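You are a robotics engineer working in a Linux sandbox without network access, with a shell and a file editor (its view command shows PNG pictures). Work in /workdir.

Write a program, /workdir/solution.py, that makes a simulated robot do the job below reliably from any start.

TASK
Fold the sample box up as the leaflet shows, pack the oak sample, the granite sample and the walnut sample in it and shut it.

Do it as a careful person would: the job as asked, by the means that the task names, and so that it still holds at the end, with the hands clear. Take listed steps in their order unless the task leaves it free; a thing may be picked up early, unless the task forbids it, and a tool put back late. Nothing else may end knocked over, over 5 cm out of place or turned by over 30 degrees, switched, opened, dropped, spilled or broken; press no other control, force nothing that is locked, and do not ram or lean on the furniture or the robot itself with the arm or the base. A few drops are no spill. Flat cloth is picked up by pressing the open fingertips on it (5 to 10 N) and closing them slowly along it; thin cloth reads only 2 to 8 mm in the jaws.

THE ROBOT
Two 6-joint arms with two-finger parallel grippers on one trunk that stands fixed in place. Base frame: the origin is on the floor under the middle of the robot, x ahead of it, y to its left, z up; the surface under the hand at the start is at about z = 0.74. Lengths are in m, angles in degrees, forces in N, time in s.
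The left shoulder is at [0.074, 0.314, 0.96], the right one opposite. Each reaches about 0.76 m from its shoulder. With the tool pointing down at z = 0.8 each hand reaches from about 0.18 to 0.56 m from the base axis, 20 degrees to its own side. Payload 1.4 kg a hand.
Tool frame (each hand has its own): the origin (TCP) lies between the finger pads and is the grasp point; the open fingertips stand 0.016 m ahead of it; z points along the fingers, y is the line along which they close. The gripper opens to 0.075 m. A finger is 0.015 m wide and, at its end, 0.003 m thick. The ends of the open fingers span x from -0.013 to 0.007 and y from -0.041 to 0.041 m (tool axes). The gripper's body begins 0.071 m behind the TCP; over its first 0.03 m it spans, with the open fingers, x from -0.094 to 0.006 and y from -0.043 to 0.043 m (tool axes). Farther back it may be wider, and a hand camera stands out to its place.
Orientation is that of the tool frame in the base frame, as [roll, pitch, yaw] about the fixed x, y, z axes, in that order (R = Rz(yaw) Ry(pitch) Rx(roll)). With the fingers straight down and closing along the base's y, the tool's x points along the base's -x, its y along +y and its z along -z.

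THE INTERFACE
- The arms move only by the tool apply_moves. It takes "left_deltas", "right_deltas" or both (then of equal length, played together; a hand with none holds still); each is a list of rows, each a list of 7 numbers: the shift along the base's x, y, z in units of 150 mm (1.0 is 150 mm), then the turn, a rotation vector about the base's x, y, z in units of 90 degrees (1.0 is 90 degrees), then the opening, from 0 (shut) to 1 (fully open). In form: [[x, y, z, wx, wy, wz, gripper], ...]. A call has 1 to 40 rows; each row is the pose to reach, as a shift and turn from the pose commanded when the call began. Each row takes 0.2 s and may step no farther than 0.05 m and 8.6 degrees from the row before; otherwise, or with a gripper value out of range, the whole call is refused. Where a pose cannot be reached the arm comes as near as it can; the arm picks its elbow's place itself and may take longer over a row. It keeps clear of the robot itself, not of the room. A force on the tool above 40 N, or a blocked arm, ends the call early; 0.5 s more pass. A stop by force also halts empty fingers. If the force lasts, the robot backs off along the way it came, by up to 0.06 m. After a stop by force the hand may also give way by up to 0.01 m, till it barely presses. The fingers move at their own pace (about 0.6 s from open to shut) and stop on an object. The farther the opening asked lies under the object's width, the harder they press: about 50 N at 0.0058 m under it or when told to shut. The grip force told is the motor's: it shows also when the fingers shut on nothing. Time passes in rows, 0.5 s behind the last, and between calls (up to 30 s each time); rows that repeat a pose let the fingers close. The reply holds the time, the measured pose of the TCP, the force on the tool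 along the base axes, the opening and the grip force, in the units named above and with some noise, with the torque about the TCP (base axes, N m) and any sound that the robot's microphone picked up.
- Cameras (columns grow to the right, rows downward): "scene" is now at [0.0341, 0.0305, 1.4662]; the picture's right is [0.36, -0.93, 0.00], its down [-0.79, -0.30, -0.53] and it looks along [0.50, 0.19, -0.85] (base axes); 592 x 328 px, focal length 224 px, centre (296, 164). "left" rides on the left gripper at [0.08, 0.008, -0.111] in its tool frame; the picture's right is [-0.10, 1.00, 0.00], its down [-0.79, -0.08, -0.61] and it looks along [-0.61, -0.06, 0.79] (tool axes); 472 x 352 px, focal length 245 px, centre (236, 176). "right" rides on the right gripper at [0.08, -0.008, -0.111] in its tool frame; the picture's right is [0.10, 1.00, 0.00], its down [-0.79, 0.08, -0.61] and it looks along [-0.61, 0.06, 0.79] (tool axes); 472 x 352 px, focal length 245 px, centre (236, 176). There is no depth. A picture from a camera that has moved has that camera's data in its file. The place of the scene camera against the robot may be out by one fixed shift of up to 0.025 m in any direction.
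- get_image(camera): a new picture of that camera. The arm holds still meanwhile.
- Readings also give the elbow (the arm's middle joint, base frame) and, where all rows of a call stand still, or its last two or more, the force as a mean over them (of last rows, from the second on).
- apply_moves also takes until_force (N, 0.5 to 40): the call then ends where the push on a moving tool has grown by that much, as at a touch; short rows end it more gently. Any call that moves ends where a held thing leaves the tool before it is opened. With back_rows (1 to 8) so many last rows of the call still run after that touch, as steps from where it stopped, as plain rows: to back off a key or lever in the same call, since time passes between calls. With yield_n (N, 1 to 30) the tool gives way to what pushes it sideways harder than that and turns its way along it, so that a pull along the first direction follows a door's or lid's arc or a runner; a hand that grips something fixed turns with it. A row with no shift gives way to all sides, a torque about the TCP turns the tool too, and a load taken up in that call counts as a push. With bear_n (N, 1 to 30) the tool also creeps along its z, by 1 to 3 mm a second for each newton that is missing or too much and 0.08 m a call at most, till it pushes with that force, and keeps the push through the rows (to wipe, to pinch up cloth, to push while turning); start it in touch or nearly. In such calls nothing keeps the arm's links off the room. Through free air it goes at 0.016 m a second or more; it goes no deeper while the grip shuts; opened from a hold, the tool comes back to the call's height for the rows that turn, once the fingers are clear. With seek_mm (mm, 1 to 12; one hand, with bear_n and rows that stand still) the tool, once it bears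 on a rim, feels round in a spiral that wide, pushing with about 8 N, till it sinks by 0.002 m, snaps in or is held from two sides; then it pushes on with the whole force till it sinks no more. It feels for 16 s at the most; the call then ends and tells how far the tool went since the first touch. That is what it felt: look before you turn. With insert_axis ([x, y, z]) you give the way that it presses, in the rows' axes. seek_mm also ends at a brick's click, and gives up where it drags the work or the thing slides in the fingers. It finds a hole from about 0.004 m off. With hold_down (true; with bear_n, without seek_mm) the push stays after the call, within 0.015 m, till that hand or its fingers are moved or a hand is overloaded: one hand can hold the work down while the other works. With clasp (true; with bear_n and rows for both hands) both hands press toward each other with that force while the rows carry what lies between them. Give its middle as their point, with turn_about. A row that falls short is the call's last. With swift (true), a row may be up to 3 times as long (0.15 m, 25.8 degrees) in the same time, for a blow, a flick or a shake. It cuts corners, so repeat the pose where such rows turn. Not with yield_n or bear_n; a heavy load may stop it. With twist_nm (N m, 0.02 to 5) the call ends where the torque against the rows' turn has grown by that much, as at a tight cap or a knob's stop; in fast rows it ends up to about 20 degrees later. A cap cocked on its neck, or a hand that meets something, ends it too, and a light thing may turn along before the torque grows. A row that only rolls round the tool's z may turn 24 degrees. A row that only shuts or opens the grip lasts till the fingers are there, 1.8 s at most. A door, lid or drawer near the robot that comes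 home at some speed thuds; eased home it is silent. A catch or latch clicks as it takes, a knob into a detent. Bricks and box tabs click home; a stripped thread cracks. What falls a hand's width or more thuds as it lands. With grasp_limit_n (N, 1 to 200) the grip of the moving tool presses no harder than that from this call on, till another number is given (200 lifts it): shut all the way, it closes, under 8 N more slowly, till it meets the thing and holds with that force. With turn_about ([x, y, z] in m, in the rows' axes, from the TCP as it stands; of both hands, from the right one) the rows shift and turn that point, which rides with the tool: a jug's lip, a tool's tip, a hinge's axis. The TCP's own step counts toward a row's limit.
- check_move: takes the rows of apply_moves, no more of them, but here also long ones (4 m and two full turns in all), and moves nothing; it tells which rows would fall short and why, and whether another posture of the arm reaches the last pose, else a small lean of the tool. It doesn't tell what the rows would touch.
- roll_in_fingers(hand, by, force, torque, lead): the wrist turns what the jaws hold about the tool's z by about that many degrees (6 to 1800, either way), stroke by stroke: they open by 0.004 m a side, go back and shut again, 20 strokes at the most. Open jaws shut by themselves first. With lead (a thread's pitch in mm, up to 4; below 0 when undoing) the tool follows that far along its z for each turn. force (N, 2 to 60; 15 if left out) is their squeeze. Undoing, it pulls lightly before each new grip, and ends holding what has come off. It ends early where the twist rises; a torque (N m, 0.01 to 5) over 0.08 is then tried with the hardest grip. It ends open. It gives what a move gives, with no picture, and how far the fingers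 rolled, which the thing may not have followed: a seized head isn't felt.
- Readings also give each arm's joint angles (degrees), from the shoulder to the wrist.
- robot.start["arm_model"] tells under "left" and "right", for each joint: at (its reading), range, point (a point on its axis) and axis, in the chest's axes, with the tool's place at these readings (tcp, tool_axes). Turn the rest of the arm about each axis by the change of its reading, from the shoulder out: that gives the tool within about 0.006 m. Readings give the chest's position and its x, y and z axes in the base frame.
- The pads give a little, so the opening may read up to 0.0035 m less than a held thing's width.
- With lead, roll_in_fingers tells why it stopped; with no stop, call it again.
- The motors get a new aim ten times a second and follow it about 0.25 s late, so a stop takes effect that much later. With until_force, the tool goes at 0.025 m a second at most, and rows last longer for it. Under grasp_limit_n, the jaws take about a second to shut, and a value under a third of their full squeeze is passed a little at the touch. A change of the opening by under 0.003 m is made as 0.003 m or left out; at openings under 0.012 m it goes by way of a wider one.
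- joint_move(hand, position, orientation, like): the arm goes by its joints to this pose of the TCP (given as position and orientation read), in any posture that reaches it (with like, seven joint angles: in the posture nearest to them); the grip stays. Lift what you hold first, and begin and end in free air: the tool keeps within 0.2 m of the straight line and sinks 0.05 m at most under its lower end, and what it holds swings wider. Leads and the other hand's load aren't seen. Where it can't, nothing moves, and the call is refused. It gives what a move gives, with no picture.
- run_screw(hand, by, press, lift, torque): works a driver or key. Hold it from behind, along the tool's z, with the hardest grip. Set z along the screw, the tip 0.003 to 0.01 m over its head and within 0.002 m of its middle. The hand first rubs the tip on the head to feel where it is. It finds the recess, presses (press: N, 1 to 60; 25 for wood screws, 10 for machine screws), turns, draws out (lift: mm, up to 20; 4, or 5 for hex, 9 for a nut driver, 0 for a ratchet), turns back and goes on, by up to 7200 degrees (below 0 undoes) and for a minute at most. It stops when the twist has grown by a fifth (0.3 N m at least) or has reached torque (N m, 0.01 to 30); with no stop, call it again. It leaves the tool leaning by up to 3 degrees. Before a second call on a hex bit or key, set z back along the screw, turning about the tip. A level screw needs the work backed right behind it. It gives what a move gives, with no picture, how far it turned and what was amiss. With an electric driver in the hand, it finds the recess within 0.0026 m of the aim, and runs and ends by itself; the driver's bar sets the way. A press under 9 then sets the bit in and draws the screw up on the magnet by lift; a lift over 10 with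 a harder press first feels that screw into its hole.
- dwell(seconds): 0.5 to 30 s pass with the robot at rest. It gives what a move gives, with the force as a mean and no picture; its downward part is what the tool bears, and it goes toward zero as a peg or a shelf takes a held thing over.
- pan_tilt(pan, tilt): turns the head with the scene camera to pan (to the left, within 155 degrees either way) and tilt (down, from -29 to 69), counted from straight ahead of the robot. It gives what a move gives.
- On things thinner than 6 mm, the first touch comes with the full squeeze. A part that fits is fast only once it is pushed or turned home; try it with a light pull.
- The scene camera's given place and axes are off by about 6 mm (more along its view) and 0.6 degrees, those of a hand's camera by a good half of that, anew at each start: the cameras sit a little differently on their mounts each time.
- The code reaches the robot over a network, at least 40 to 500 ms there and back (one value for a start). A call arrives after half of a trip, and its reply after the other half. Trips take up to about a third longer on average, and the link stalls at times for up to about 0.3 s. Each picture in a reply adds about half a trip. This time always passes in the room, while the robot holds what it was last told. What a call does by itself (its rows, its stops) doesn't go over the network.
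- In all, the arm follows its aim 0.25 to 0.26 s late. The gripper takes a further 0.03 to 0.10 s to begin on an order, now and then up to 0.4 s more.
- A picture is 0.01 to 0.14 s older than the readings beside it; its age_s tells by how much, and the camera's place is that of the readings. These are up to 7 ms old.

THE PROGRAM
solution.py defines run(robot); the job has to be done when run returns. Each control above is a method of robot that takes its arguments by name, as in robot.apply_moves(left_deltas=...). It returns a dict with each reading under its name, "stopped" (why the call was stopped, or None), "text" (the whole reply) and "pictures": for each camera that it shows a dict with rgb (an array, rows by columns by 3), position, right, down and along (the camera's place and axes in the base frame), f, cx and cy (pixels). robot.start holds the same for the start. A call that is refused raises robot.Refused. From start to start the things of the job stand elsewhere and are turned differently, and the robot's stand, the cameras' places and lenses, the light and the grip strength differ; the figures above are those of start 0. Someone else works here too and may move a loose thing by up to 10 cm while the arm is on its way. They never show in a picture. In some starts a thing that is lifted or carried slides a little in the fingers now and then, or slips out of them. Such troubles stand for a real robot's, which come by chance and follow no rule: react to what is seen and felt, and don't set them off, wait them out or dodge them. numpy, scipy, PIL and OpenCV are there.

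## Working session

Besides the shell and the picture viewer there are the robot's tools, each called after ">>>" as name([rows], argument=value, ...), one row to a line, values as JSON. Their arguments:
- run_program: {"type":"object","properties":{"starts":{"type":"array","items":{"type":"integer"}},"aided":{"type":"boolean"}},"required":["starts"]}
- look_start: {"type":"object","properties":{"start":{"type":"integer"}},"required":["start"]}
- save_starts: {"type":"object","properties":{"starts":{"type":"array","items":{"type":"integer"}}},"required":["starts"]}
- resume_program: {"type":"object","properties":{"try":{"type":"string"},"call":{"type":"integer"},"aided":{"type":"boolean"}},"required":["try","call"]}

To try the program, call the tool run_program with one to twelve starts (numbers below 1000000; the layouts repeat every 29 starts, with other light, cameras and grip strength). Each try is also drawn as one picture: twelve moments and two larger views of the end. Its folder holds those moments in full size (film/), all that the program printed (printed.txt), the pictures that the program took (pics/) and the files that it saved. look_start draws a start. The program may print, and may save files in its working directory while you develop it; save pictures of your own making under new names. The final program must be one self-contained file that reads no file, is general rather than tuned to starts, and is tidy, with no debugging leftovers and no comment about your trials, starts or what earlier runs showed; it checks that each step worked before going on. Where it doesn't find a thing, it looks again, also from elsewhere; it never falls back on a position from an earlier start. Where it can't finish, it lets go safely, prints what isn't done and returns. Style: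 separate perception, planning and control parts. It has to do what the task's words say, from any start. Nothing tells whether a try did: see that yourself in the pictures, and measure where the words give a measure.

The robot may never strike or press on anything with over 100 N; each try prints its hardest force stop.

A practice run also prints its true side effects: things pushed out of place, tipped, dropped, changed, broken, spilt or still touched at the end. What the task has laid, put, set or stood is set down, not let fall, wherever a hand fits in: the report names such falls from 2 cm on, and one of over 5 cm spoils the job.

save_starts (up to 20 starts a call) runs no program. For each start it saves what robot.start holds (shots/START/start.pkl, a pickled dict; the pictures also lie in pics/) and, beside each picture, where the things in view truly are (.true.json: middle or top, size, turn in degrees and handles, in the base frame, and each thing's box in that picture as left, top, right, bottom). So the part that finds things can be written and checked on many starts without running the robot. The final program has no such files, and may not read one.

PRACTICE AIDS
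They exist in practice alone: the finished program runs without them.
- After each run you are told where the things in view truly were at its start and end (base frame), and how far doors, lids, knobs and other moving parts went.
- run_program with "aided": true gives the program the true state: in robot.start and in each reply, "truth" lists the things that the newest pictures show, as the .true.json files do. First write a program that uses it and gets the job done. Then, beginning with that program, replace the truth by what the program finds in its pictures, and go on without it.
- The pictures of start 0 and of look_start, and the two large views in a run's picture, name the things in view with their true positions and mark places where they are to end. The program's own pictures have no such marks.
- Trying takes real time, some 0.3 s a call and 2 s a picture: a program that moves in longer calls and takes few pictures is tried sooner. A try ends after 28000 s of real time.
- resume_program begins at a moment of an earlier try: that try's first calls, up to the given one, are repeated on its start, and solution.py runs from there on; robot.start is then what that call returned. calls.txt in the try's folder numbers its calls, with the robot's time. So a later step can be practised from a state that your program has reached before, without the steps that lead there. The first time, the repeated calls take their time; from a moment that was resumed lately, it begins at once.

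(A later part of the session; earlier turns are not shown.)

```bash
cd /workdir; cat prog/p6_job.py
```

```text
# ---------------------------------------------------------------------------------------------
# The job. Each step begins with what is known of the box, and looks at what it has done.
# ---------------------------------------------------------------------------------------------

ROLLED = {'front': 90, 'top': 90, 'inner': 90, ('side', 1): 91, ('side', -1): 91,
          ('front ear', 1): 90, ('front ear', -1): 90}
SPRUNG = {'back': 45, 'lid': 40, 'tuck': 60}
SHUT = {'back': 88, 'lid': 92, 'tuck': 90}
FAINT, CLEAR = 0.22, 0.38


def sprung_back(top):
    """The angle at which a crease comes to rest after it has been bent to top."""
    return top * ramp(top, [90, 120, 160], [0.45, 0.52, 0.56])


class Job:
    def __init__(self, rig):
        self.rig, self.left, self.right = rig, rig.left, rig.right
        self.box, self.bench, self.holding, self.packed = Box(None, {}), None, False, []

    def steps(self):
        return [('finding the blank', self.get_ready),
                ('folding up the far side', self.fold_far_side),
                ('folding up the near side', self.fold_near_side),
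                ('folding in the front ears', lambda: self.fold_ears('front ear')),
                ('rolling over the front wall', self.roll_front_wall),
                ('locking the front wall', self.lock_front_wall),
                ('folding in the back ears', lambda: self.fold_ears('back ear')),
                ('folding up the back wall', self.fold_back_wall),
                ('folding the wings and the tuck flap', self.fold_lid_flaps),
                ('setting the box out for packing', self.set_out),
                ('packing the oak sample', lambda: self.pack('oak')),
                ('packing the granite sample', lambda: self.pack('granite')),
                ('packing the walnut sample', lambda: self.pack('walnut')),
                ('shutting the lid', self.shut)]

    # --- keeping track of the box ---

    def angle(self, name):
        return self.box.angles.get(name, 0)

    def headroom(self):
        """How high over the table the fingertips pass everything."""
        if self.box.pose is None:
            return 150
        top = 1000 * (np.concatenate(corners(self.box))[:, 2].max() - TABLE)
        return max(100, top + 45) + 15 * any(arm.laden() for arm in self.rig.arms)

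    def park(self, *arms):
        for arm in arms:
            self.rig.park(arm, self.headroom())

    def search(self, unsure={}):
        """Looks all over the table for the box, with the head."""
        self.let_go()
        self.park(*self.rig.arms)
        for pan, tilt in HEAD_VIEWS:
            self.rig.call('pan_tilt', pan=pan, tilt=tilt)
            picture = self.rig.picture()
            fit = track_box([picture], find_box(picture, self.box.angles, unsure), unsure, 12)
            if convincing(fit) and (self.bench or find_bench(picture)):
                self.box = fit.box
                return picture
        raise Trouble('the box is nowhere to be seen')

    def view(self, arm, plans):
        plan = self.rig.choose(arm, plans, self.headroom())
        self.rig.travel(arm, plan[0].aims[0], self.headroom())
        return self.rig.picture(arm)

    def look(self, unsure={}, u=0, *others):
        """Looks at the box, about the point u of its middle line, and measures the unsure angles.

        others are further guesses: changed angles and their unsure ranges.
        """
        for _ in range(2):
            point, yaw = apply(self.box.pose, [u / 1000, 0, 0]), heading(self.box.pose[:, 0])
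            pictures = [self.view(self.right, survey_views(self.right.chain, point, yaw + by))
                        for by in (90, 0)]
            fit = best_fit(pictures, [track_box(pictures, bent(self.box, angles), ranges)
                                      for angles, ranges in (({}, unsure), *others)])
            if convincing(fit):
                self.box = fit.box
                return
            self.search(unsure)
        raise Trouble('the box does not look as it should')

    def approach(self, arm, planner):
        """Brings the hand to the start of a plan, and makes sure that the box is still there."""
        sure = False
        for _ in range(4):
            plan = self.rig.choose(arm, planner(self.box), self.headroom())
            hover = plan[0].aims[0]
            self.rig.travel(arm, hover, max(self.headroom(), tip_height(hover) + 30))
            arm.trim()
            picture = self.rig.picture(arm)
            for sample in self.packed:
                picture.cover(picture.free, apply(self.box.pose @ sample, SAMPLE_CORNERS), 0)
            fit = refit_box([picture], self.box, 2, (6, 4, 3, 2))
            if fit.share > 0.4 and apart(fit.box.pose, self.box.pose)[0] < 6:
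                return moved(plan, fit.box.pose @ inverse(self.box.pose))
            if sure:
                return plan
            before = self.box.pose
            if arm is self.left:
                self.park(self.left)
                self.look()
                self.park(self.right)
            else:
                self.look()
            sure = apart(before, self.box.pose)[0] < 6
        raise Trouble('the box keeps moving')

    def work(self, planner):
        """Carries out a plan with the right hand, and tells whether it went to its end."""
        plan = self.approach(self.right, planner)
        try:
            self.rig.perform(self.right, plan)
        except Halted:
            self.rig.back_off(self.right)
            return False
        return True

    # --- getting ready ---

    def calibrate(self, arm, point, slack):
        pictures = []
        for view in CALIBRATION_VIEWS[arm.name]:
            for plan in calibration_views(arm.chain, point, view):
                if arm.chain.follows([plan[0].aims[0].T], arm.last.q):
                    self.rig.travel(arm, plan[0].aims[0])
                    pictures.append(self.rig.picture(arm))
                    break
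        self.park(arm)
        return calibrate_arm(arm.nominal, pictures, self.box, slack)

    def get_ready(self):
        """Finds the blank and the bench, and calibrates the right arm and the head on the blank."""
        self.search()
        before = self.box.pose
        result = self.calibrate(self.right, before[:3, 3], 20)
        picture = self.search()
        if result is None or apart(before, self.box.pose)[0] > 8:
            raise Trouble('the right hand sees the blank unclearly')
        offsets, self.box = result
        self.right.correct(offsets)
        self.rig.head_error = picture.error(fit_camera(picture, self.box, 40).cameras[0])
        picture.correct(self.rig.head_error)
        self.bench = find_bench(picture)
        if self.bench is None:
            raise Trouble('the edges of the table are not seen')

    def calibrate_left(self):
        self.park(self.right)
        result = self.calibrate(self.left, apply(self.box.pose, [0.13, 0, 0]), 0.7)
        before = self.box.pose
        self.look()
        if result is None or apart(before, self.box.pose)[0] > 5:
            raise Trouble('the left hand sees the box unclearly')
        self.left.correct(result[0])

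    # --- placing and holding the box ---

    def slide_to(self, goal, slack=15):
        for _ in range(4):
            distance, angle = apart(self.box.pose, goal)
            if distance < slack and angle < 6:
                return
            self.let_go()
            self.pin_shirt()
            planner = drag_plans if self.angle('floor') > 10 else slide_plans
            if self.work(lambda box: planner(box, goal)):
                self.box = Box(goal, self.box.angles)
            self.let_go()
            self.look()
        raise Trouble('the box does not slide to its place')

    def pin_shirt(self):
        """Keeps a blank that lies under the shirt's edge from taking the shirt along."""
        point = under_shirt(self.box, self.bench)
        if point is not None:
            self.park(self.right)
            plan = self.rig.choose(self.left, pin_plans(self.left.chain, self.bench, point))
            self.rig.travel(self.left, plan[0].aims[0], self.headroom())
            self.holding = True
            self.rig.perform(self.left, plan)

    def hold_lid(self):
        if self.left.mount is None:
            self.calibrate_left()
        if not self.holding:
            plan = self.approach(self.left, lambda box: hold_plans(self.left.chain, box))
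            self.holding = True
            self.rig.perform(self.left, plan)

    def let_go(self):
        if self.holding:
            self.holding = False
            self.rig.move({self.left: [lifted(self.left.last.aim, h) for h in (0, 40)]}, 15)
            self.park(self.left)

    # --- folding ---

    def fold_flap(self, name, top, enough, middle, flip, u):
        """Overbends a flap, pass by pass, till it stays up far enough.

        middle is the place along its crease, flip the camera's side and u where to look.
        """
        for count in range(9):
            start = self.angle(name)
            if start >= enough:
                return
            pinch = Pinch(name, start, top, count % 3 if start < 9 else 0)
            self.work(lambda box: pinch.plans(box, middle, flip))
            unsure = {name: (pinch.start - 6, max(start, sprung_back(pinch.top)) + 25)}
            if pinch.top > 90:
                unsure.update({ear: (-45, 10) for ear in NAMES if PANELS[ear].parent == name})
            self.look(unsure, u)
            if start > enough - 12:
                top += 2
        if self.angle(name) < enough - 4:
            raise Trouble('a flap does not stay up')

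    def fold_far_side(self):
        """The side is first raised where the blank lies, to have a handle for sliding it."""
        self.fold_flap(('side', -1), 132, 56, 0, -1, 0)
        self.slide_to(place_for_sides(self.bench), 25)
        self.fold_flap(('side', -1), 157, 84, 0, -1, 0)

    def fold_near_side(self):
        self.slide_to(place_for_sides(self.bench), 25)
        self.fold_flap(('side', 1), 157, 84, 0, 1, 0)

    def fold_ears(self, kind):
        self.slide_to(place_for_walls(self.bench))
        self.hold_lid()
        for name in (kind, 1), (kind, -1):
            for top in (158, 162, 166, 170):
                start = self.angle(name)
                if start < 76:
                    self.work(lambda box: ear_plans(self.right.chain, box, name, top))
                    self.look({name: (start - 10, 115), ('side', name[1]): (75, 100)},
                              40 if kind == 'back ear' else -40)
            if self.angle(name) < 76:
                raise Trouble('an ear does not stay in')

    def raise_front_wall(self):
        self.slide_to(place_for_walls(self.bench), 22)
        self.hold_lid()
        for _ in range(4):
            if self.angle('top') + self.angle('inner') > 33:
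                return
            self.work(lambda box: front_plans(box, raise_plan))
            self.box = bent(self.box, {'front': 45, 'top': 42, 'inner': 3})
            self.look({'front': (0, 66), 'top': (0, 66)}, -50, ({'top': 0}, {'front': (0, 66)}))
        raise Trouble('the front wall does not stay up')

    def look_at_front(self):
        """The wall is rolled, or has sprung back with its inner wall little or much bent."""
        self.box = bent(self.box, {'front': 45, 'top': 45, 'inner': 5})
        self.look({'front': (36, 60), 'inner': (-21, 30)}, -30, (ROLLED, {}),
                  ({'top': 50, 'inner': 60}, {'front': (36, 60), 'inner': (30, 75)}))

    def roll_front_wall(self):
        for _ in range(5):
            if self.angle('front') > 80:
                return
            self.raise_front_wall()
            self.work(lambda box: front_plans(box, roll_plan))
            self.look_at_front()
        raise Trouble('the inner wall does not stay in')

    def lock_front_wall(self):
        for _ in range(4):
            self.roll_front_wall()
            self.hold_lid()
            self.work(click_plans)
            self.look_at_front()
            if self.angle('front') > 80:
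                if 'click' in self.rig.sounds:
                    return
                self.work(seat_plans)
                self.look_at_front()
        raise Trouble('the tabs do not click home')

    def fold_back_wall(self):
        """Leaves the lid flat on the table, with the tray tipped up on the creased back wall."""
        self.let_go()
        for top in (92, 92, 96):
            if self.angle('floor') > 28:
                return
            self.work(lambda box: back_wall_plans(box, top))
            self.box = bent(self.box, {'floor': 40, 'back': 0})
            self.look({'floor': (0, 60)}, 110, ({'floor': 0, 'back': 40}, {'back': (0, 60)}))
        if self.angle('floor') <= 28:
            raise Trouble('the back wall does not stay up')

    def fold_lid_flaps(self):
        self.slide_to(place_for_walls(self.bench), 18)
        for s in (1, -1):
            self.fold_flap(('wing', s), 166, 90, 208, s, 200)
        self.fold_flap('tuck', 120, 55, 30, 1, 240)

    def set_out(self):
        """Sets the tray on its floor where both hands reach it."""
        goal = place_for_packing(self.bench)
        for _ in range(4):
            distance, angle = apart(self.box.pose, goal)
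            if distance < 22 and angle < 8 and self.angle('floor') < 4:
                return
            opening = self.angle('floor') + self.angle('back')
            if self.work(lambda box: carry_plans(box, goal)):
                self.box = Box(goal, self.box.angles)
            self.box = bent(self.box, {'floor': 0, 'back': opening})
            self.look({'back': (20, 60)}, 40, ({'floor': opening, 'back': 0}, {'floor': (20, 60)}))
        raise Trouble('the box does not stand where it should')

    # --- packing and shutting ---

    def only(self, arm):
        """Takes the other hand out of the way."""
        self.park(self.left if arm is self.right else self.right)
        return arm

    def nearer_hand(self, point):
        return self.left if point[1] > 0 else self.right

    def peer(self, point, asides=(0, 30, -30)):
        """A close picture of a point."""
        arm = self.only(self.nearer_hand(point))
        return self.view(arm, sample_views(arm.chain, point, asides))

    def locate(self, name, points):
        """Looks about one point after the other. What may be the sample gets a second look."""
        kind, best = name if name == 'oak' else MATERIAL[name], Sample(None, FAINT)
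        others = [self.box.pose @ sample for sample in self.packed]
        for point in points:
            first = self.peer(point)
            guess = find_sample(first, kind, point, others)
            if guess.score > best.score and at_hand(guess.pose[:3, 3]):
                pictures = [first, self.peer(guess.pose[:3, 3], (35, -35, 20, -20, 0))]
                sample = match_sample(pictures, kind, guess.pose, 30, span(0, 6, 3),
                                      (-BOARD, 0, 6, 12, 18, 24), others=others)
                best = max(best, sample, key=lambda s: s.score)
            if best.score > CLEAR:
                break
        if best.pose is None:
            raise Trouble(f'the {name} sample is nowhere to be seen')
        return best

    def hand_for(self, sample):
        """The hand that takes a sample most easily and can also put it in, if there is one."""
        def first(plans):
            return next((plan for plan in plans if within_reach(arm.chain, arm.last.q, plan)), None)

        for most, arm in itertools.product((1, 3, 6, 9), (self.right, self.left)):
            plan = first(pick_plans(arm.chain, self.box, sample, most))
            if plan and first(put_plans(arm.chain, self.box, held_pose(plan, sample), self.packed)):
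                return arm
        return None

    def draw_near(self, arm, sample):
        plan = self.rig.choose(arm, draw_plans(arm.chain, sample), self.headroom())
        self.rig.travel(arm, plan[0].aims[0], self.headroom())
        self.rig.perform(arm, plan)

    def pick_up(self, arm, material, sample, sure):
        """Returns where the sample lies in the tool frame, or None if it has not been taken."""
        plan = self.rig.choose(arm, pick_plans(arm.chain, self.box, sample), self.headroom())
        self.rig.travel(arm, plan[0].aims[0], self.headroom())
        arm.trim()
        seen = match_sample([self.rig.picture(arm)], material, sample, 20, span(0, 6, 2), span(3, 12, 3))
        there = seen.score > FAINT and np.linalg.norm((seen.pose - sample)[:2, 3]) < 0.017
        if not (there or sure):
            return None
        aimed = moved(plan, seen.pose @ inverse(sample)) if there else plan
        self.rig.perform(arm, aimed[:2])
        take, lift = moved(aimed[2:], shift(z=arm.held_up() + 4 - FEEL))
        self.rig.perform(arm, [take])
        if not arm.laden():
            self.rig.back_off(arm)
            return None
        self.rig.perform(arm, [lift])
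        return held_pose(plan, sample)

    def put_in(self, arm, material, held):
        """Sets the sample down in the tray, and returns where it is seen or else was felt to be."""
        plan = self.approach(arm, lambda box: put_plans(arm.chain, box, held, self.packed))
        self.rig.perform(arm, plan[:2])
        felt = arm.laden() and abs(arm.held_up()) < 8
        self.rig.perform(arm, plan[2:])
        place = plan[1].aims[0].T @ held
        place = on_table(*place[:2, 3], heading(place[:, 0]), place[2, 3])
        picture = self.peer((place + self.box.pose)[:3, 3] / 2)
        seen = match_sample([picture], material, place, 24, span(0, 15, 3), pull=0.002)
        return seen if seen.score > FAINT else Sample(place, CLEAR * felt)

    def fetch(self, material, sample, sure):
        """Takes a sample to the tray, or at least nearer. Returns what is then known of it."""
        able = self.hand_for(sample)
        arm = self.only(able or self.nearer_hand(sample[:3, 3]))
        try:
            if not able:
                self.draw_near(arm, sample)
            elif (held := self.pick_up(arm, material, sample, sure)) is not None:
                return self.put_in(arm, material, held)
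        except Halted:
            sample = arm.T
            self.rig.back_off(arm)
            self.park(self.left)
            self.look({'back': (0, 60)}, 40)
        return Sample(sample, 0)

    def pack(self, name):
        """A sample that has been moved or has slipped is first sought where it was last."""
        last = []
        for _ in range(7):
            sample = self.locate(name, last + SEARCH_POINTS)
            sure = sample.score > CLEAR and any(
                np.linalg.norm(point[:2] - sample.pose[:2, 3]) < 0.008 for point in last)
            if not in_tray(self.box, sample.pose):
                sample = self.fetch(MATERIAL[name], sample.pose, sure)
            if sample.score > FAINT and in_tray(self.box, sample.pose):
                self.packed.append(inverse(self.box.pose) @ sample.pose)
                return
            last = [np.r_[sample.pose[:2, 3], TABLE]]
        raise Trouble(f'the {name} sample does not get into the tray')

    def shut(self):
        for _ in range(4):
            self.only(self.right)
            plans = {self.right: self.approach(self.right, tuck_plans),
                     self.left: self.rig.choose(self.left, lid_plans(self.box), self.headroom())}
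            self.rig.travel(self.left, plans[self.left][0].aims[0], self.headroom())
            try:
                self.rig.perform_together(plans)
            except Halted:
                for arm in plans:
                    self.rig.back_off(arm)
            self.park(self.left)
            self.box = bent(self.box, SPRUNG)
            self.look({'back': (25, 90), 'lid': (0, 90)}, 0, (SHUT, {'lid': (66, 96)}))
            if self.angle('back') > 80 and self.angle('back') + self.angle('lid') > 170:
                return
        raise Trouble('the lid does not stay shut')

    # --- trouble ---

    def withdraw(self):
        """Lets go of everything and takes the hands away."""
        self.let_go()
        self.park(*self.rig.arms)

    def attempt(self, step):
        """Does a step. After trouble it clears the view, looks anew and tries again."""
        for left in (2, 1, 0):
            try:
                return step()
            except Trouble:
                if not left:
                    raise
                self.withdraw()
                if self.bench:
                    self.look()


def run(robot):
    job = Job(Rig(robot))
    steps = job.steps()
    try:
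        while steps:
            job.attempt(steps[0][1])
            del steps[0]
    except Trouble as trouble:
        print(f'Stopped because {trouble}. Not done: ' + ', '.join(what for what, _ in steps) + '.')
    try:
        job.withdraw()
    except Trouble as trouble:
        print(f'The hands are not parked, because {trouble}.')
```

```bash
cd /workdir; cat prog/p5_ctl.py; cat dbg.py
```

```text
# ---------------------------------------------------------------------------------------------
# Control
# ---------------------------------------------------------------------------------------------

STIFFNESS = np.array([80, 80, 80, 11, 11, 10])
FRICTION_LAG = np.radians([0.3, 0.7, 0.5, 0.4, 0.55, 0.45])
MOST_GIVE = 90
Row = namedtuple('Row', 'command aim q way')


class Halted(Trouble):
    """A move has ended early."""


def bridge(command, row):
    """The rows that lead from a command to a row, none of them too long."""
    count = int(np.ceil(max(1, *np.divide(apart(row.command, command), (48, 8.4)))))
    return [row._replace(command=blend(command, row.command, (k + 1) / count)) for k in range(count)]


class Arm:
    """Turns aims into commands that allow for the arm's offsets, softness and friction."""

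    def __init__(self, name, start):
        self.name = name
        chest = from_axes(start['chest position'], start['chest axes'])
        self.nominal = self.chain = Chain(start['arm_model'][name], chest)
        self.mount, self.bias, self.squeeze, self.adrift = None, np.zeros(6), HARDEST, False
        self.read(start)
        self.last = Row(self.told, Aim(self.T, self.width), self.q, np.zeros(6))

    def read(self, reply):
        def reading(name):
            return np.array(reply[f'{self.name}_{name}'])

        R = Rotation.from_euler('xyz', reading('orientation'), degrees=True).as_matrix()
        self.told = pose(reading('position'), R)
        self.load = np.r_[reading('ft_force'), reading('wrist_torque')]
        self.width = 1000 * float(reading('gripper_width'))
        self.q = self.nominal.solve(self.told, np.radians(reading('joint angles'))[JOINTS])[0]
        self.T, self.J, self.joints = self.chain.forward(self.q)

    def laden(self):
        """Whether the jaws are shut on something as wide as a sample."""
        return bool(self.last.aim.width == 0 and abs(self.width - SAMPLE_SIZE[1]) < 6)

    def held_up(self):
        """How far the tool has stayed above its aim."""
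        return 1000 * (self.T - self.last.aim.T)[2, 3]

    def correct(self, offsets):
        self.chain, self.mount = self.nominal.corrected(offsets), nudge(offsets[12:])
        self.T, self.J, self.joints = self.chain.forward(self.q)
        aim = self.last.aim._replace(T=self.chain.forward(self.last.q)[0])
        self.last = self.last._replace(aim=aim)

    def lose_track(self, stopped):
        """Starts anew from the readings, after a move that has not gone as commanded."""
        sprung = self.nominal.forward(self.q - self.J.T @ self.load / STIFFNESS)[0]
        self.last = Row(self.told if stopped else sprung, Aim(self.T, self.last.aim.width), self.q,
                        self.last.way)
        self.adrift = True

    def rejoin(self, rows):
        """After a stop, the way back to rows that were meant to be played."""
        self.last = self.last._replace(command=self.told)
        return bridge(self.told, rows[0]) + rows[1:]

    def regain_track(self):
        """At rest in free air, tells the true command from how far the tool is off its aim."""
        wanted, command = self.nominal.forward(self.last.q)[0], self.last.command
        R = self.told[:3, :3] @ wanted[:3, :3].T @ command[:3, :3]
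        command = pose(command[:3, 3] + self.told[:3, 3] - wanted[:3, 3], R)
        self.last, self.adrift = self.last._replace(command=command), False

    def bend(self, aim, q):
        """How far the joints give under an aim's load."""
        return self.chain.forward(q)[1].T @ np.r_[aim.force, aim.torque] / STIFFNESS

    def bearable(self, aims):
        """Eases the loads of a stroke that would end with its command far beyond the tool."""
        q = self.chain.solve(aims[-1].T, self.last.q)[0]
        give = apart(self.chain.forward(q + self.bend(aims[-1], q))[0], aims[-1].T)[0]
        return [loaded(aim, MOST_GIVE / max(give, MOST_GIVE)) for aim in aims]

    def rows_to(self, before, aim, q):
        way = np.clip(before.way + 3 * (q - before.q) / FRICTION_LAG, -1, 1)
        joints = q + self.bias + way * FRICTION_LAG + self.bend(aim, q)
        command = self.nominal.forward(np.clip(joints, *(self.chain.range + [0.005, -0.005]).T))[0]
        return bridge(before.command, Row(command, aim, q, way))

    def straight_rows(self, aims, step, after=None):
        rows = [after or self.last]
        for aim in aims:
            start = rows[-1].aim
            sizes = (*apart(aim.T, start.T), np.linalg.norm(aim.force - start.force))
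            count = int(np.ceil(max(1, *np.divide(sizes, (step, min(7, 0.4 * step + 2), 6))) - 1e-6))
            for s in np.arange(1, count + 1) / count:
                between = Aim(blend(start.T, aim.T, s),
                              *(a + s * (b - a) for a, b in zip(start[1:], aim[1:])))
                q, reached = self.chain.solve(between.T, rows[-1].q)
                if not reached:
                    raise Halted(f'the {self.name} hand cannot follow its path')
                rows += self.rows_to(rows[-1], between, q)
        return rows[1:]

    def swing_rows(self, aim, after):
        goal, reached = self.chain.search(aim.T, after.q)
        if not reached:
            raise Halted(f'the {self.name} hand cannot get there')
        way = [self.chain.forward(q)[0] for q in np.linspace(after.q, goal, 9)]
        pace = np.max([np.divide(apart(A, B), (44, 7.6)) for A, B in zip(way, way[1:])])
        count, rows = int(8 * pace) + 1, [after]
        for s in np.arange(1, count + 1) / count:
            q, width = after.q + s * (goal - after.q), ramp(s, [0.2, 0.8], [after.aim.width, aim.width])
            rows += self.rows_to(rows[-1], Aim(self.chain.forward(q)[0], width), q)
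        return rows[1:]

    def route_rows(self, aim, height):
        """The way to an aim on which the fingertips pass everything so high over the table."""
        self.bias = np.zeros(6)
        rows = self.straight_rows([aloft(self.chain, self.last.q, self.last.aim, height)], 40)
        rows += self.swing_rows(aloft(self.chain, rows[-1].q, aim, height), rows[-1])
        return rows + self.straight_rows([aim], 15, rows[-1])

    def trim(self):
        """At rest in free air, learns how far the arm is still off its aim."""
        self.bias = self.bias + self.last.q - self.q

    def deltas(self, rows):
        sent, turned, out = self.last.command, np.zeros(3), []
        for row in rows:
            short = unspin(row.command[:3, :3] @ sent[:3, :3].T)
            long = short - 2 * np.pi * unit(short + 1e-9)
            turned = min((short, long), key=lambda way: np.linalg.norm(way - turned))
            out.append(np.r_[(row.command - sent)[:3, 3] / 0.15, turned / (np.pi / 2),
                             np.clip(row.aim.width / OPEN, 0, 1)].tolist())
        return out


class Rig:
    """The robot's two arms, its cameras and its microphone."""

    def __init__(self, robot):
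        self.robot = robot
        self.arms = self.left, self.right = Arm('left', robot.start), Arm('right', robot.start)
        self.greys, self.head_error, self.sounds = {}, None, ''

    def call(self, control, **arguments):
        try:
            reply = getattr(self.robot, control)(**arguments)
        except self.robot.Refused as refusal:
            raise Halted(str(refusal)) from None
        if 'left_position' in reply:
            for arm in self.arms:
                arm.read(reply)
        self.sounds += ''.join(line for line in reply['text'].splitlines() if 'heard' in line)
        return reply

    def picture(self, arm=None):
        """A picture from the camera on an arm, or from the one on the head."""
        camera = arm.name if arm else 'scene'
        picture = Picture(self.call('get_image', camera=camera)['pictures'][camera],
                          self.greys.get(camera))
        self.greys[camera] = picture.grey
        if arm:
            picture.q, picture.mount = arm.q, inverse(arm.told) @ picture.T
            picture.T = arm.T @ picture.mount @ (np.eye(4) if arm.mount is None else arm.mount)
        elif self.head_error is None:
            picture.spread = np.array([15] * 3 + [0.5] * 3)
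        else:
            picture.correct(self.head_error)
        for other in self.arms:
            hulls = hand_hulls(other.T, other.width) + [apply(other.T, LOAD)] * other.laden()
            for hull in hulls + ([] if other is arm else link_hulls(other.T, other.joints)):
                picture.cover(picture.free, hull, 0, 8 if other.mount is None else 3)
        return picture

    def play(self, rows, hold=1, squeeze=HARDEST):
        """Plays rows for one arm or both, and holds the last one."""
        count = max(map(len, rows.values())) + hold
        rows = {arm: own + own[-1:] * (count - len(own)) for arm, own in rows.items()}
        for first in range(0, count, 40):
            part = {arm: own[first:first + 40] for arm, own in rows.items()}
            arguments = {f'{arm.name}_deltas': arm.deltas(own) for arm, own in part.items()}
            if any(arm.squeeze != squeeze for arm in part):
                arguments['grasp_limit_n'] = squeeze
            reply = self.call('apply_moves', **arguments)
            for arm, own in part.items():
                arm.last, arm.squeeze = own[-1], squeeze
            if reply['stopped']:
                return self.recover(reply, {arm: own[first:] for arm, own in rows.items()}, squeeze)
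            for arm in part:
                if f'{arm.name} hand out of reach' in reply['text']:
                    arm.lose_track(False)
                    raise Halted('a hand has fallen short')

    def recover(self, reply, rows, squeeze):
        """A stop slackens both arms. The idle one takes up its hold again, and the other goes on
        if all that has happened is that its half-open jaws have lost touch with a flap."""
        number = int((re.findall(r'in row (\d+)', reply['text']) or [40])[0])
        rows = {arm: own[min(number, len(own)) - 1:] for arm, own in rows.items()}
        idle = {arm: arm.rejoin([arm.last]) for arm in self.arms if arm not in rows}
        if 'left the tool' in reply['stopped'] and any(own[0].aim.width for own in rows.values()):
            return self.play({**idle, **{arm: arm.rejoin(rows[arm]) for arm in rows}}, 0, squeeze)
        for arm in rows:
            arm.last = rows[arm][0]
            arm.lose_track(True)
        if idle:
            self.play(idle)
        raise Halted(reply['stopped'])

    def move(self, paths, step=25, hold=1, squeeze=HARDEST):
        rows = {arm: arm.straight_rows(arm.bearable(aims), step) for arm, aims in paths.items()}
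        self.play(rows, hold, squeeze)

    def clear(self, arm, plan, height):
        """Whether the robot finds that a plan's commands keep clear of its body and its other arm."""
        rows = arm.route_rows(plan[0].aims[0], height)
        some = list(np.linspace(0, len(rows) - 1, 8))
        for stroke in plan:
            rows += arm.straight_rows([loaded(aim, 1.25) for aim in stroke.aims], 40, rows[-1])
            some.append(len(rows) - 1)
        some += list(np.linspace(some[7], some[-1], 40 - len(some)))
        deltas = arm.deltas([rows[i] for i in sorted(set(map(round, some)))])
        return 'fall short' not in self.call('check_move', **{f'{arm.name}_deltas': deltas})['text']

    def choose(self, arm, plans, height=0):
        """The first plan that the arm can get to and carry out."""
        for plan in plans:
            if within_reach(arm.chain, arm.last.q, plan) and self.clear(arm, plan, height):
                return plan
        raise Trouble(f'the {arm.name} hand cannot get there')

    def perform(self, arm, plan):
        for stroke in plan:
            if stroke.aims:
                self.move({arm: stroke.aims}, stroke.step, stroke.hold, stroke.squeeze)
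            if stroke.exact:
                self.insist(arm)
            if stroke.firm and arm.held_up() < -12:
                raise Halted('what the hand presses on gives way')

    def perform_together(self, plans):
        for strokes in zip(*plans.values()):
            self.move({arm: stroke.aims for arm, stroke in zip(plans, strokes) if stroke.aims}, 10, 2)

    def insist(self, arm):
        """Pushes and presses harder till the tool is at its aim, or deeper."""
        for tries in (3, 2, 1, 0):
            aim = arm.last.aim
            miss = np.minimum(1000 * (aim.T - arm.T)[:3, 3], [np.inf, np.inf, 0])
            force = aim.force + [0.4, 0.4, 1.2] * miss
            if not tries or np.linalg.norm(miss) < 3.5 or np.linalg.norm(force) > 28:
                break
            self.move({arm: [aim._replace(force=force)]}, hold=2, squeeze=arm.squeeze)
        if np.linalg.norm(miss) > 12:
            raise Halted('the hand is held up')

    def travel(self, arm, aim, height=0):
        self.play({arm: arm.route_rows(aim, height)}, 1 + 2 * arm.adrift)
        if arm.adrift:
            arm.regain_track()
            self.move({arm: [aim]})

    def park(self, arm, height):
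        if apart(arm.last.aim.T, PARK[arm.name])[0] > 20:
            self.travel(arm, Aim(PARK[arm.name], arm.last.aim.width), height)

    def back_off(self, arm):
        """Opens the jaws a little and draws the hand out upward."""
        T, width = arm.last.aim.T, min(arm.width + 20, OPEN)
        self.move({arm: [Aim(T, width)]}, hold=3)
        ways = (Aim(tilted(arm.chain, up(T, 55), deg), width) for deg in (0, 8, -8, 16, 24))
        self.perform(arm, self.choose(arm, ([Stroke([way], 12)] for way in ways)))




# ===== practice layer (not part of the final program) =====
import pickle, sys, types, time, traceback
np.set_printoptions(precision=1, suppress=True, linewidth=200)
TRUE={'front':'front wall','top':'wall top','inner':'inner wall','back':'back wall','lid':'lid','tuck':'lid flap',**{(k,s):f"{'left' if s>0 else 'right'} {n}" for s in (1,-1) for k,n in (('side','side'),('front ear','front ear'),('back ear','back ear'),('wing','lid wing'))}}
SHORT={k:(k[:2].upper() if isinstance(k,str) else ''.join(w[0] for w in k[0].split()).upper()+'+-'[k[1]<0]) for k in NAMES}
D=dict(n=0,truth={},step=0,gauge=np.zeros(2),shown={});FILM=[];STATES={};JOB=[None];LOG=open('log.txt','w');T0=time.time()
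COST={}
class Late(Exception): pass
LIMIT=[3000,700];RETRY=False
def say(*a,loud=False):
    print(f"[{D['n']}]",*a,file=LOG,flush=True)
    if loud: print(f"[{D['n']}]",*a)
def wrapped(owner,name):
    def deco(f):
        old=owner[name] if isinstance(owner,dict) else getattr(owner,name)
        g=lambda *a,**k:f(old,*a,**k)
        if isinstance(owner,dict): owner[name]=g
        else: setattr(owner,name,g)
    return deco
class Saver(pickle.Pickler):
    def persistent_id(s,o):
        if o is JOB[0].rig.robot: return 'robot'
        if isinstance(o,type) and globals().get(o.__name__) is o and o.__module__ in (__name__,'collections'): return o.__name__
def checkpoint():
    import io
    b=io.BytesIO();Saver(b).dump(JOB[0]);STATES[D['n']]=(b.getvalue(),copy.deepcopy(D))
def flush():
    pickle.dump(STATES,open('states.pkl','wb'));pickle.dump(FILM,open('film.pkl','wb'))
@wrapped(Rig,'call')
def _(old,s,control,**k):
    D['n']+=1
    if time.time()-T0>LIMIT[0] or time.time()-D.get('t',time.time())>LIMIT[1]: raise Late()
    t1=time.time()
    try: r=old(s,control,**k)
    except Halted as e: say('REFUSED',e,loud=True);raise
    c=COST.setdefault(control,[0,0]);c[0]+=1;c[1]=round(c[1]+time.time()-t1,1)
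    if control=='check_move' and 'short' in r['text']: D['chk']=D.get('chk',0)+1;D['chk']%10==1 and say('check:',re.sub(r'row [0-9, ]+ \(','(',r['text'])[:130])
    ex=[l for l in r['text'].split('\n') if l and not l.startswith(('left_','right_','chest','head pan','clock','stops so far','left joints','right joints'))]
    if ex and control=='apply_moves': say('says:',' | '.join(ex)[:260],loud=bool(r['stopped']) or 'heard' in r['text'] or 'reach' in r['text'])
    if r.get('truth') and control=='get_image': D['truth'].update({t['name']:t for t in r['truth']})
    if control=='get_image': FILM.append(dict(n=D['n'],cam=k['camera'],raw={a:b for a,b in r['pictures'][k['camera']].items() if a!='rgb'},truth=r.get('truth')))
    return r
@wrapped(Rig,'picture')
def _(old,s,arm=None):
    p=old(s,arm);b=JOB[0].box
    FILM[-1].update(T=p.T.copy(),grey=p.grey,hands=[(a.T,a.width/1000,a.joints) for a in s.arms],box=(b.pose,dict(b.angles)),q=getattr(p,'q',None),mount=getattr(p,'mount',None),gauge=D['gauge'],step=D['step'])
    return p
def place(arm):
    B=JOB[0].box.pose
    if B is None: return ''
    return f"{arm.name[0]} tip {np.round(apply(inverse(B)@arm.T,[0,0,.016])*1000).astype(int)} err {np.round(B[:3,:3].T@(arm.T-arm.last.aim.T)[:3,3]*1000).astype(int)} {np.degrees(B[:3,:3].T@unspin(arm.T[:3,:3]@arm.last.aim.T[:3,:3].T)).round().astype(int)} F {np.round(B[:3,:3].T@arm.load[:3]).astype(int)} w{arm.width:.0f}/{arm.last.aim.width:.0f}"
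def truths():
    out=''
    for k,n in TRUE.items():
        t=D['truth'].get('sample box '+n)
        if t and abs(t['now']-D['shown'].get(k,0))>1.4: D['shown'][k]=t['now'];out+=f" {SHORT[k]}={t['now']:.0f}"
    return out
PEEK=[]
@wrapped(Rig,'perform')
def _(old,s,arm,plan):
    for st in plan:
        old(s,arm,[st])
        if st.aims:
            if D['step'] in PEEK: s.picture()
            say('   ',place(arm),truths() if D['step'] in PEEK else '')
def versus(box):
    t=D['truth'].get('sample box');out=f"at {box.pose[0,3]:.3f} {box.pose[1,3]:.3f} {heading(box.pose[:,0]):.0f}"
    if t:
        c=apply(frame(box,'floor'),[0,0,.0015])
        out+=f" off {(c[:2]-t['centre'][:2]-D['gauge'])*1000} {wrap(2*(heading(box.pose[:,0])-t['yaw']-90))/2:.1f} t{t['tilt']}"
    for k,n in TRUE.items():
        e=box.angles.get(k,0)+(box.angles.get('floor',0) if k=='back' else 0);t=D['truth'].get('sample box '+n)
        if t and (abs(t['now']-e)>4 or abs(t['now']-D['shown'].get(k,0))>2): D['shown'][k]=t['now'];out+=f" {SHORT[k]} {e:.0f}/{t['now']:.0f}"
        elif not t and abs(e-D['shown'].get(k,0))>2: D['shown'][k]=e;out+=f" {SHORT[k]} {e:.0f}"
    return out
@wrapped(globals(),'track_box')
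def _(old,pictures,box,unsure={},reach=120):
    t=time.time();f=old(pictures,box,unsure,reach);FILM[-1].setdefault('tracks',[]).append(dict(count=len(pictures),box=tuple(box),unsure=unsure,reach=reach,got=tuple(f.box)))
    say(f'  track {f.found} {f.share:.2f} {time.time()-t:.1f}s');return f
@wrapped(globals(),'refit_box')
def _(old,pictures,box,slack,*a,**k):
    f=old(pictures,box,slack,*a,**k)
    if slack==2: say(f'  hover {f.found} {f.share:.2f} {offset(inverse(box.pose)@f.box.pose)[[0,1,5]]}')
    return f
@wrapped(globals(),'calibrate_arm')
def _(old,*a):
    r=old(*a);say('calibration',len(a[1]),r and r[0],loud=r is None);return r
@wrapped(Job,'look')
def _(old,s,*a,**k):
    old(s,*a,**k);say('look',versus(s.box));checkpoint()
@wrapped(Rig,'back_off')
def _(old,s,arm):
    D['halts']=D.get('halts',0)+1;old(s,arm)
    if D['halts']>=HALTS: D['halts']=0;raise Late()
HALTS=3
@wrapped(Rig,'insist')
def _(old,s,arm):
    say('    before',place(arm));old(s,arm)
@wrapped(Job,'search')
def _(old,s,*a,**k):
    r=old(s,*a,**k);say('search',versus(s.box),loud=D['step']>0);return r
@wrapped(Pinch,'__init__')
def _(old,s,*a):
    old(s,*a);say(f'pinch {s.name} {s.start:.0f}->{s.top:.0f} anchor {s.anchor:.0f}')
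@wrapped(Job,'get_ready')
def _(old,s):
    old(s);t=D['truth'].get('sample box')
    if t: D['gauge']=s.box.pose[:2,3]-t['centre'][:2]
    say('bench',np.round(np.array(s.bench)*1000),'gauge',D['gauge']*1000,'head',s.rig.head_error[0]*1000)
@wrapped(globals(),'match_sample')
def _(old,pictures,kind,near,reach,*a,**k):
    t0=time.time();S=old(pictures,kind,near,reach,*a,**k);o=f'  sample {kind} r{reach} {S.score:.2f} at {S.pose[:3,3]*1000-[0,0,740]} {time.time()-t0:.1f}s'
    ts=[t for n,t in D['truth'].items() if n.endswith(' sample')]
    if ts:
        t=min(ts,key=lambda t:np.linalg.norm(t['centre'][:2]-S.pose[:2,3]))
        o+=f" {t['name'][:3]} off {(S.pose[:3,3]-[*(t['centre'][:2]+D['gauge']),t['foot_top_z'][0]])*1000} {wrap(2*(heading(S.pose[:,0])-t['yaw']-90))/2:.0f}"
    FILM[-1].setdefault('samples',[]).append((len(pictures),kind,near,reach,S.pose));say(o);return S
@wrapped(Rig,'perform_together')
def _(old,s,plans):
    for i in range(len(next(iter(plans.values())))):
        old(s,{a:p[i:i+1] for a,p in plans.items()})
        if D['step'] in PEEK: s.picture()
        say('   ',*[place(a) for a in plans],truths() if D['step'] in PEEK else '')
def noted(step):
    def f():
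        try: return step()
        except Trouble as e:
            say('TROUBLE',e,[f'{x.name}:{x.lineno}' for x in traceback.extract_tb(e.__traceback__) if x.name not in ('_','<lambda>','f')][:6],loud=True);raise
    return f
Bench.__new__.__defaults__=(0.3,0.5);STOP=99;EXTRA=None
def run(robot):
    if robot.start['clock']>0:
        import io
        _,n,states=min(pickle.load(open('/workdir/resume.pkl','rb')),key=lambda e:abs(e[0]-robot.start['clock']));STATES.update({k:v for k,v in states.items() if k<=n});blob,d=states[n];D.update(d);D['t']=time.time()
        class Loader(pickle.Unpickler):
            def persistent_load(s,i): return robot if i=='robot' else globals()[i]
        job=JOB[0]=Loader(io.BytesIO(blob)).load()
        if not hasattr(job,'packed'): job.packed=[]
    else: job=JOB[0]=Job(Rig(robot))
    steps=job.steps();marks=[]
    try:
        while D['step']<min(len(steps),STOP):
            D['t']=time.time();checkpoint();say('STEP',D['step'],steps[D['step']][0],f'{time.time()-T0:.0f}s');marks.append(f"{D['step']}@{D['n']}")
            f=noted(steps[D['step']][1]);job.attempt(f) if RETRY else f();D['step']+=1
        checkpoint()
        D['t']=time.time()
        if EXTRA: EXTRA(job)
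        job.withdraw();say('DONE',loud=True)
    except Trouble as e: say('GAVE UP in',D['step'],e,loud=True)
    except Late: say('LATE in',D['step'],loud=True)
    finally: flush();say(COST);print(' '.join(marks),f'{time.time()-T0:.0f}s')
```

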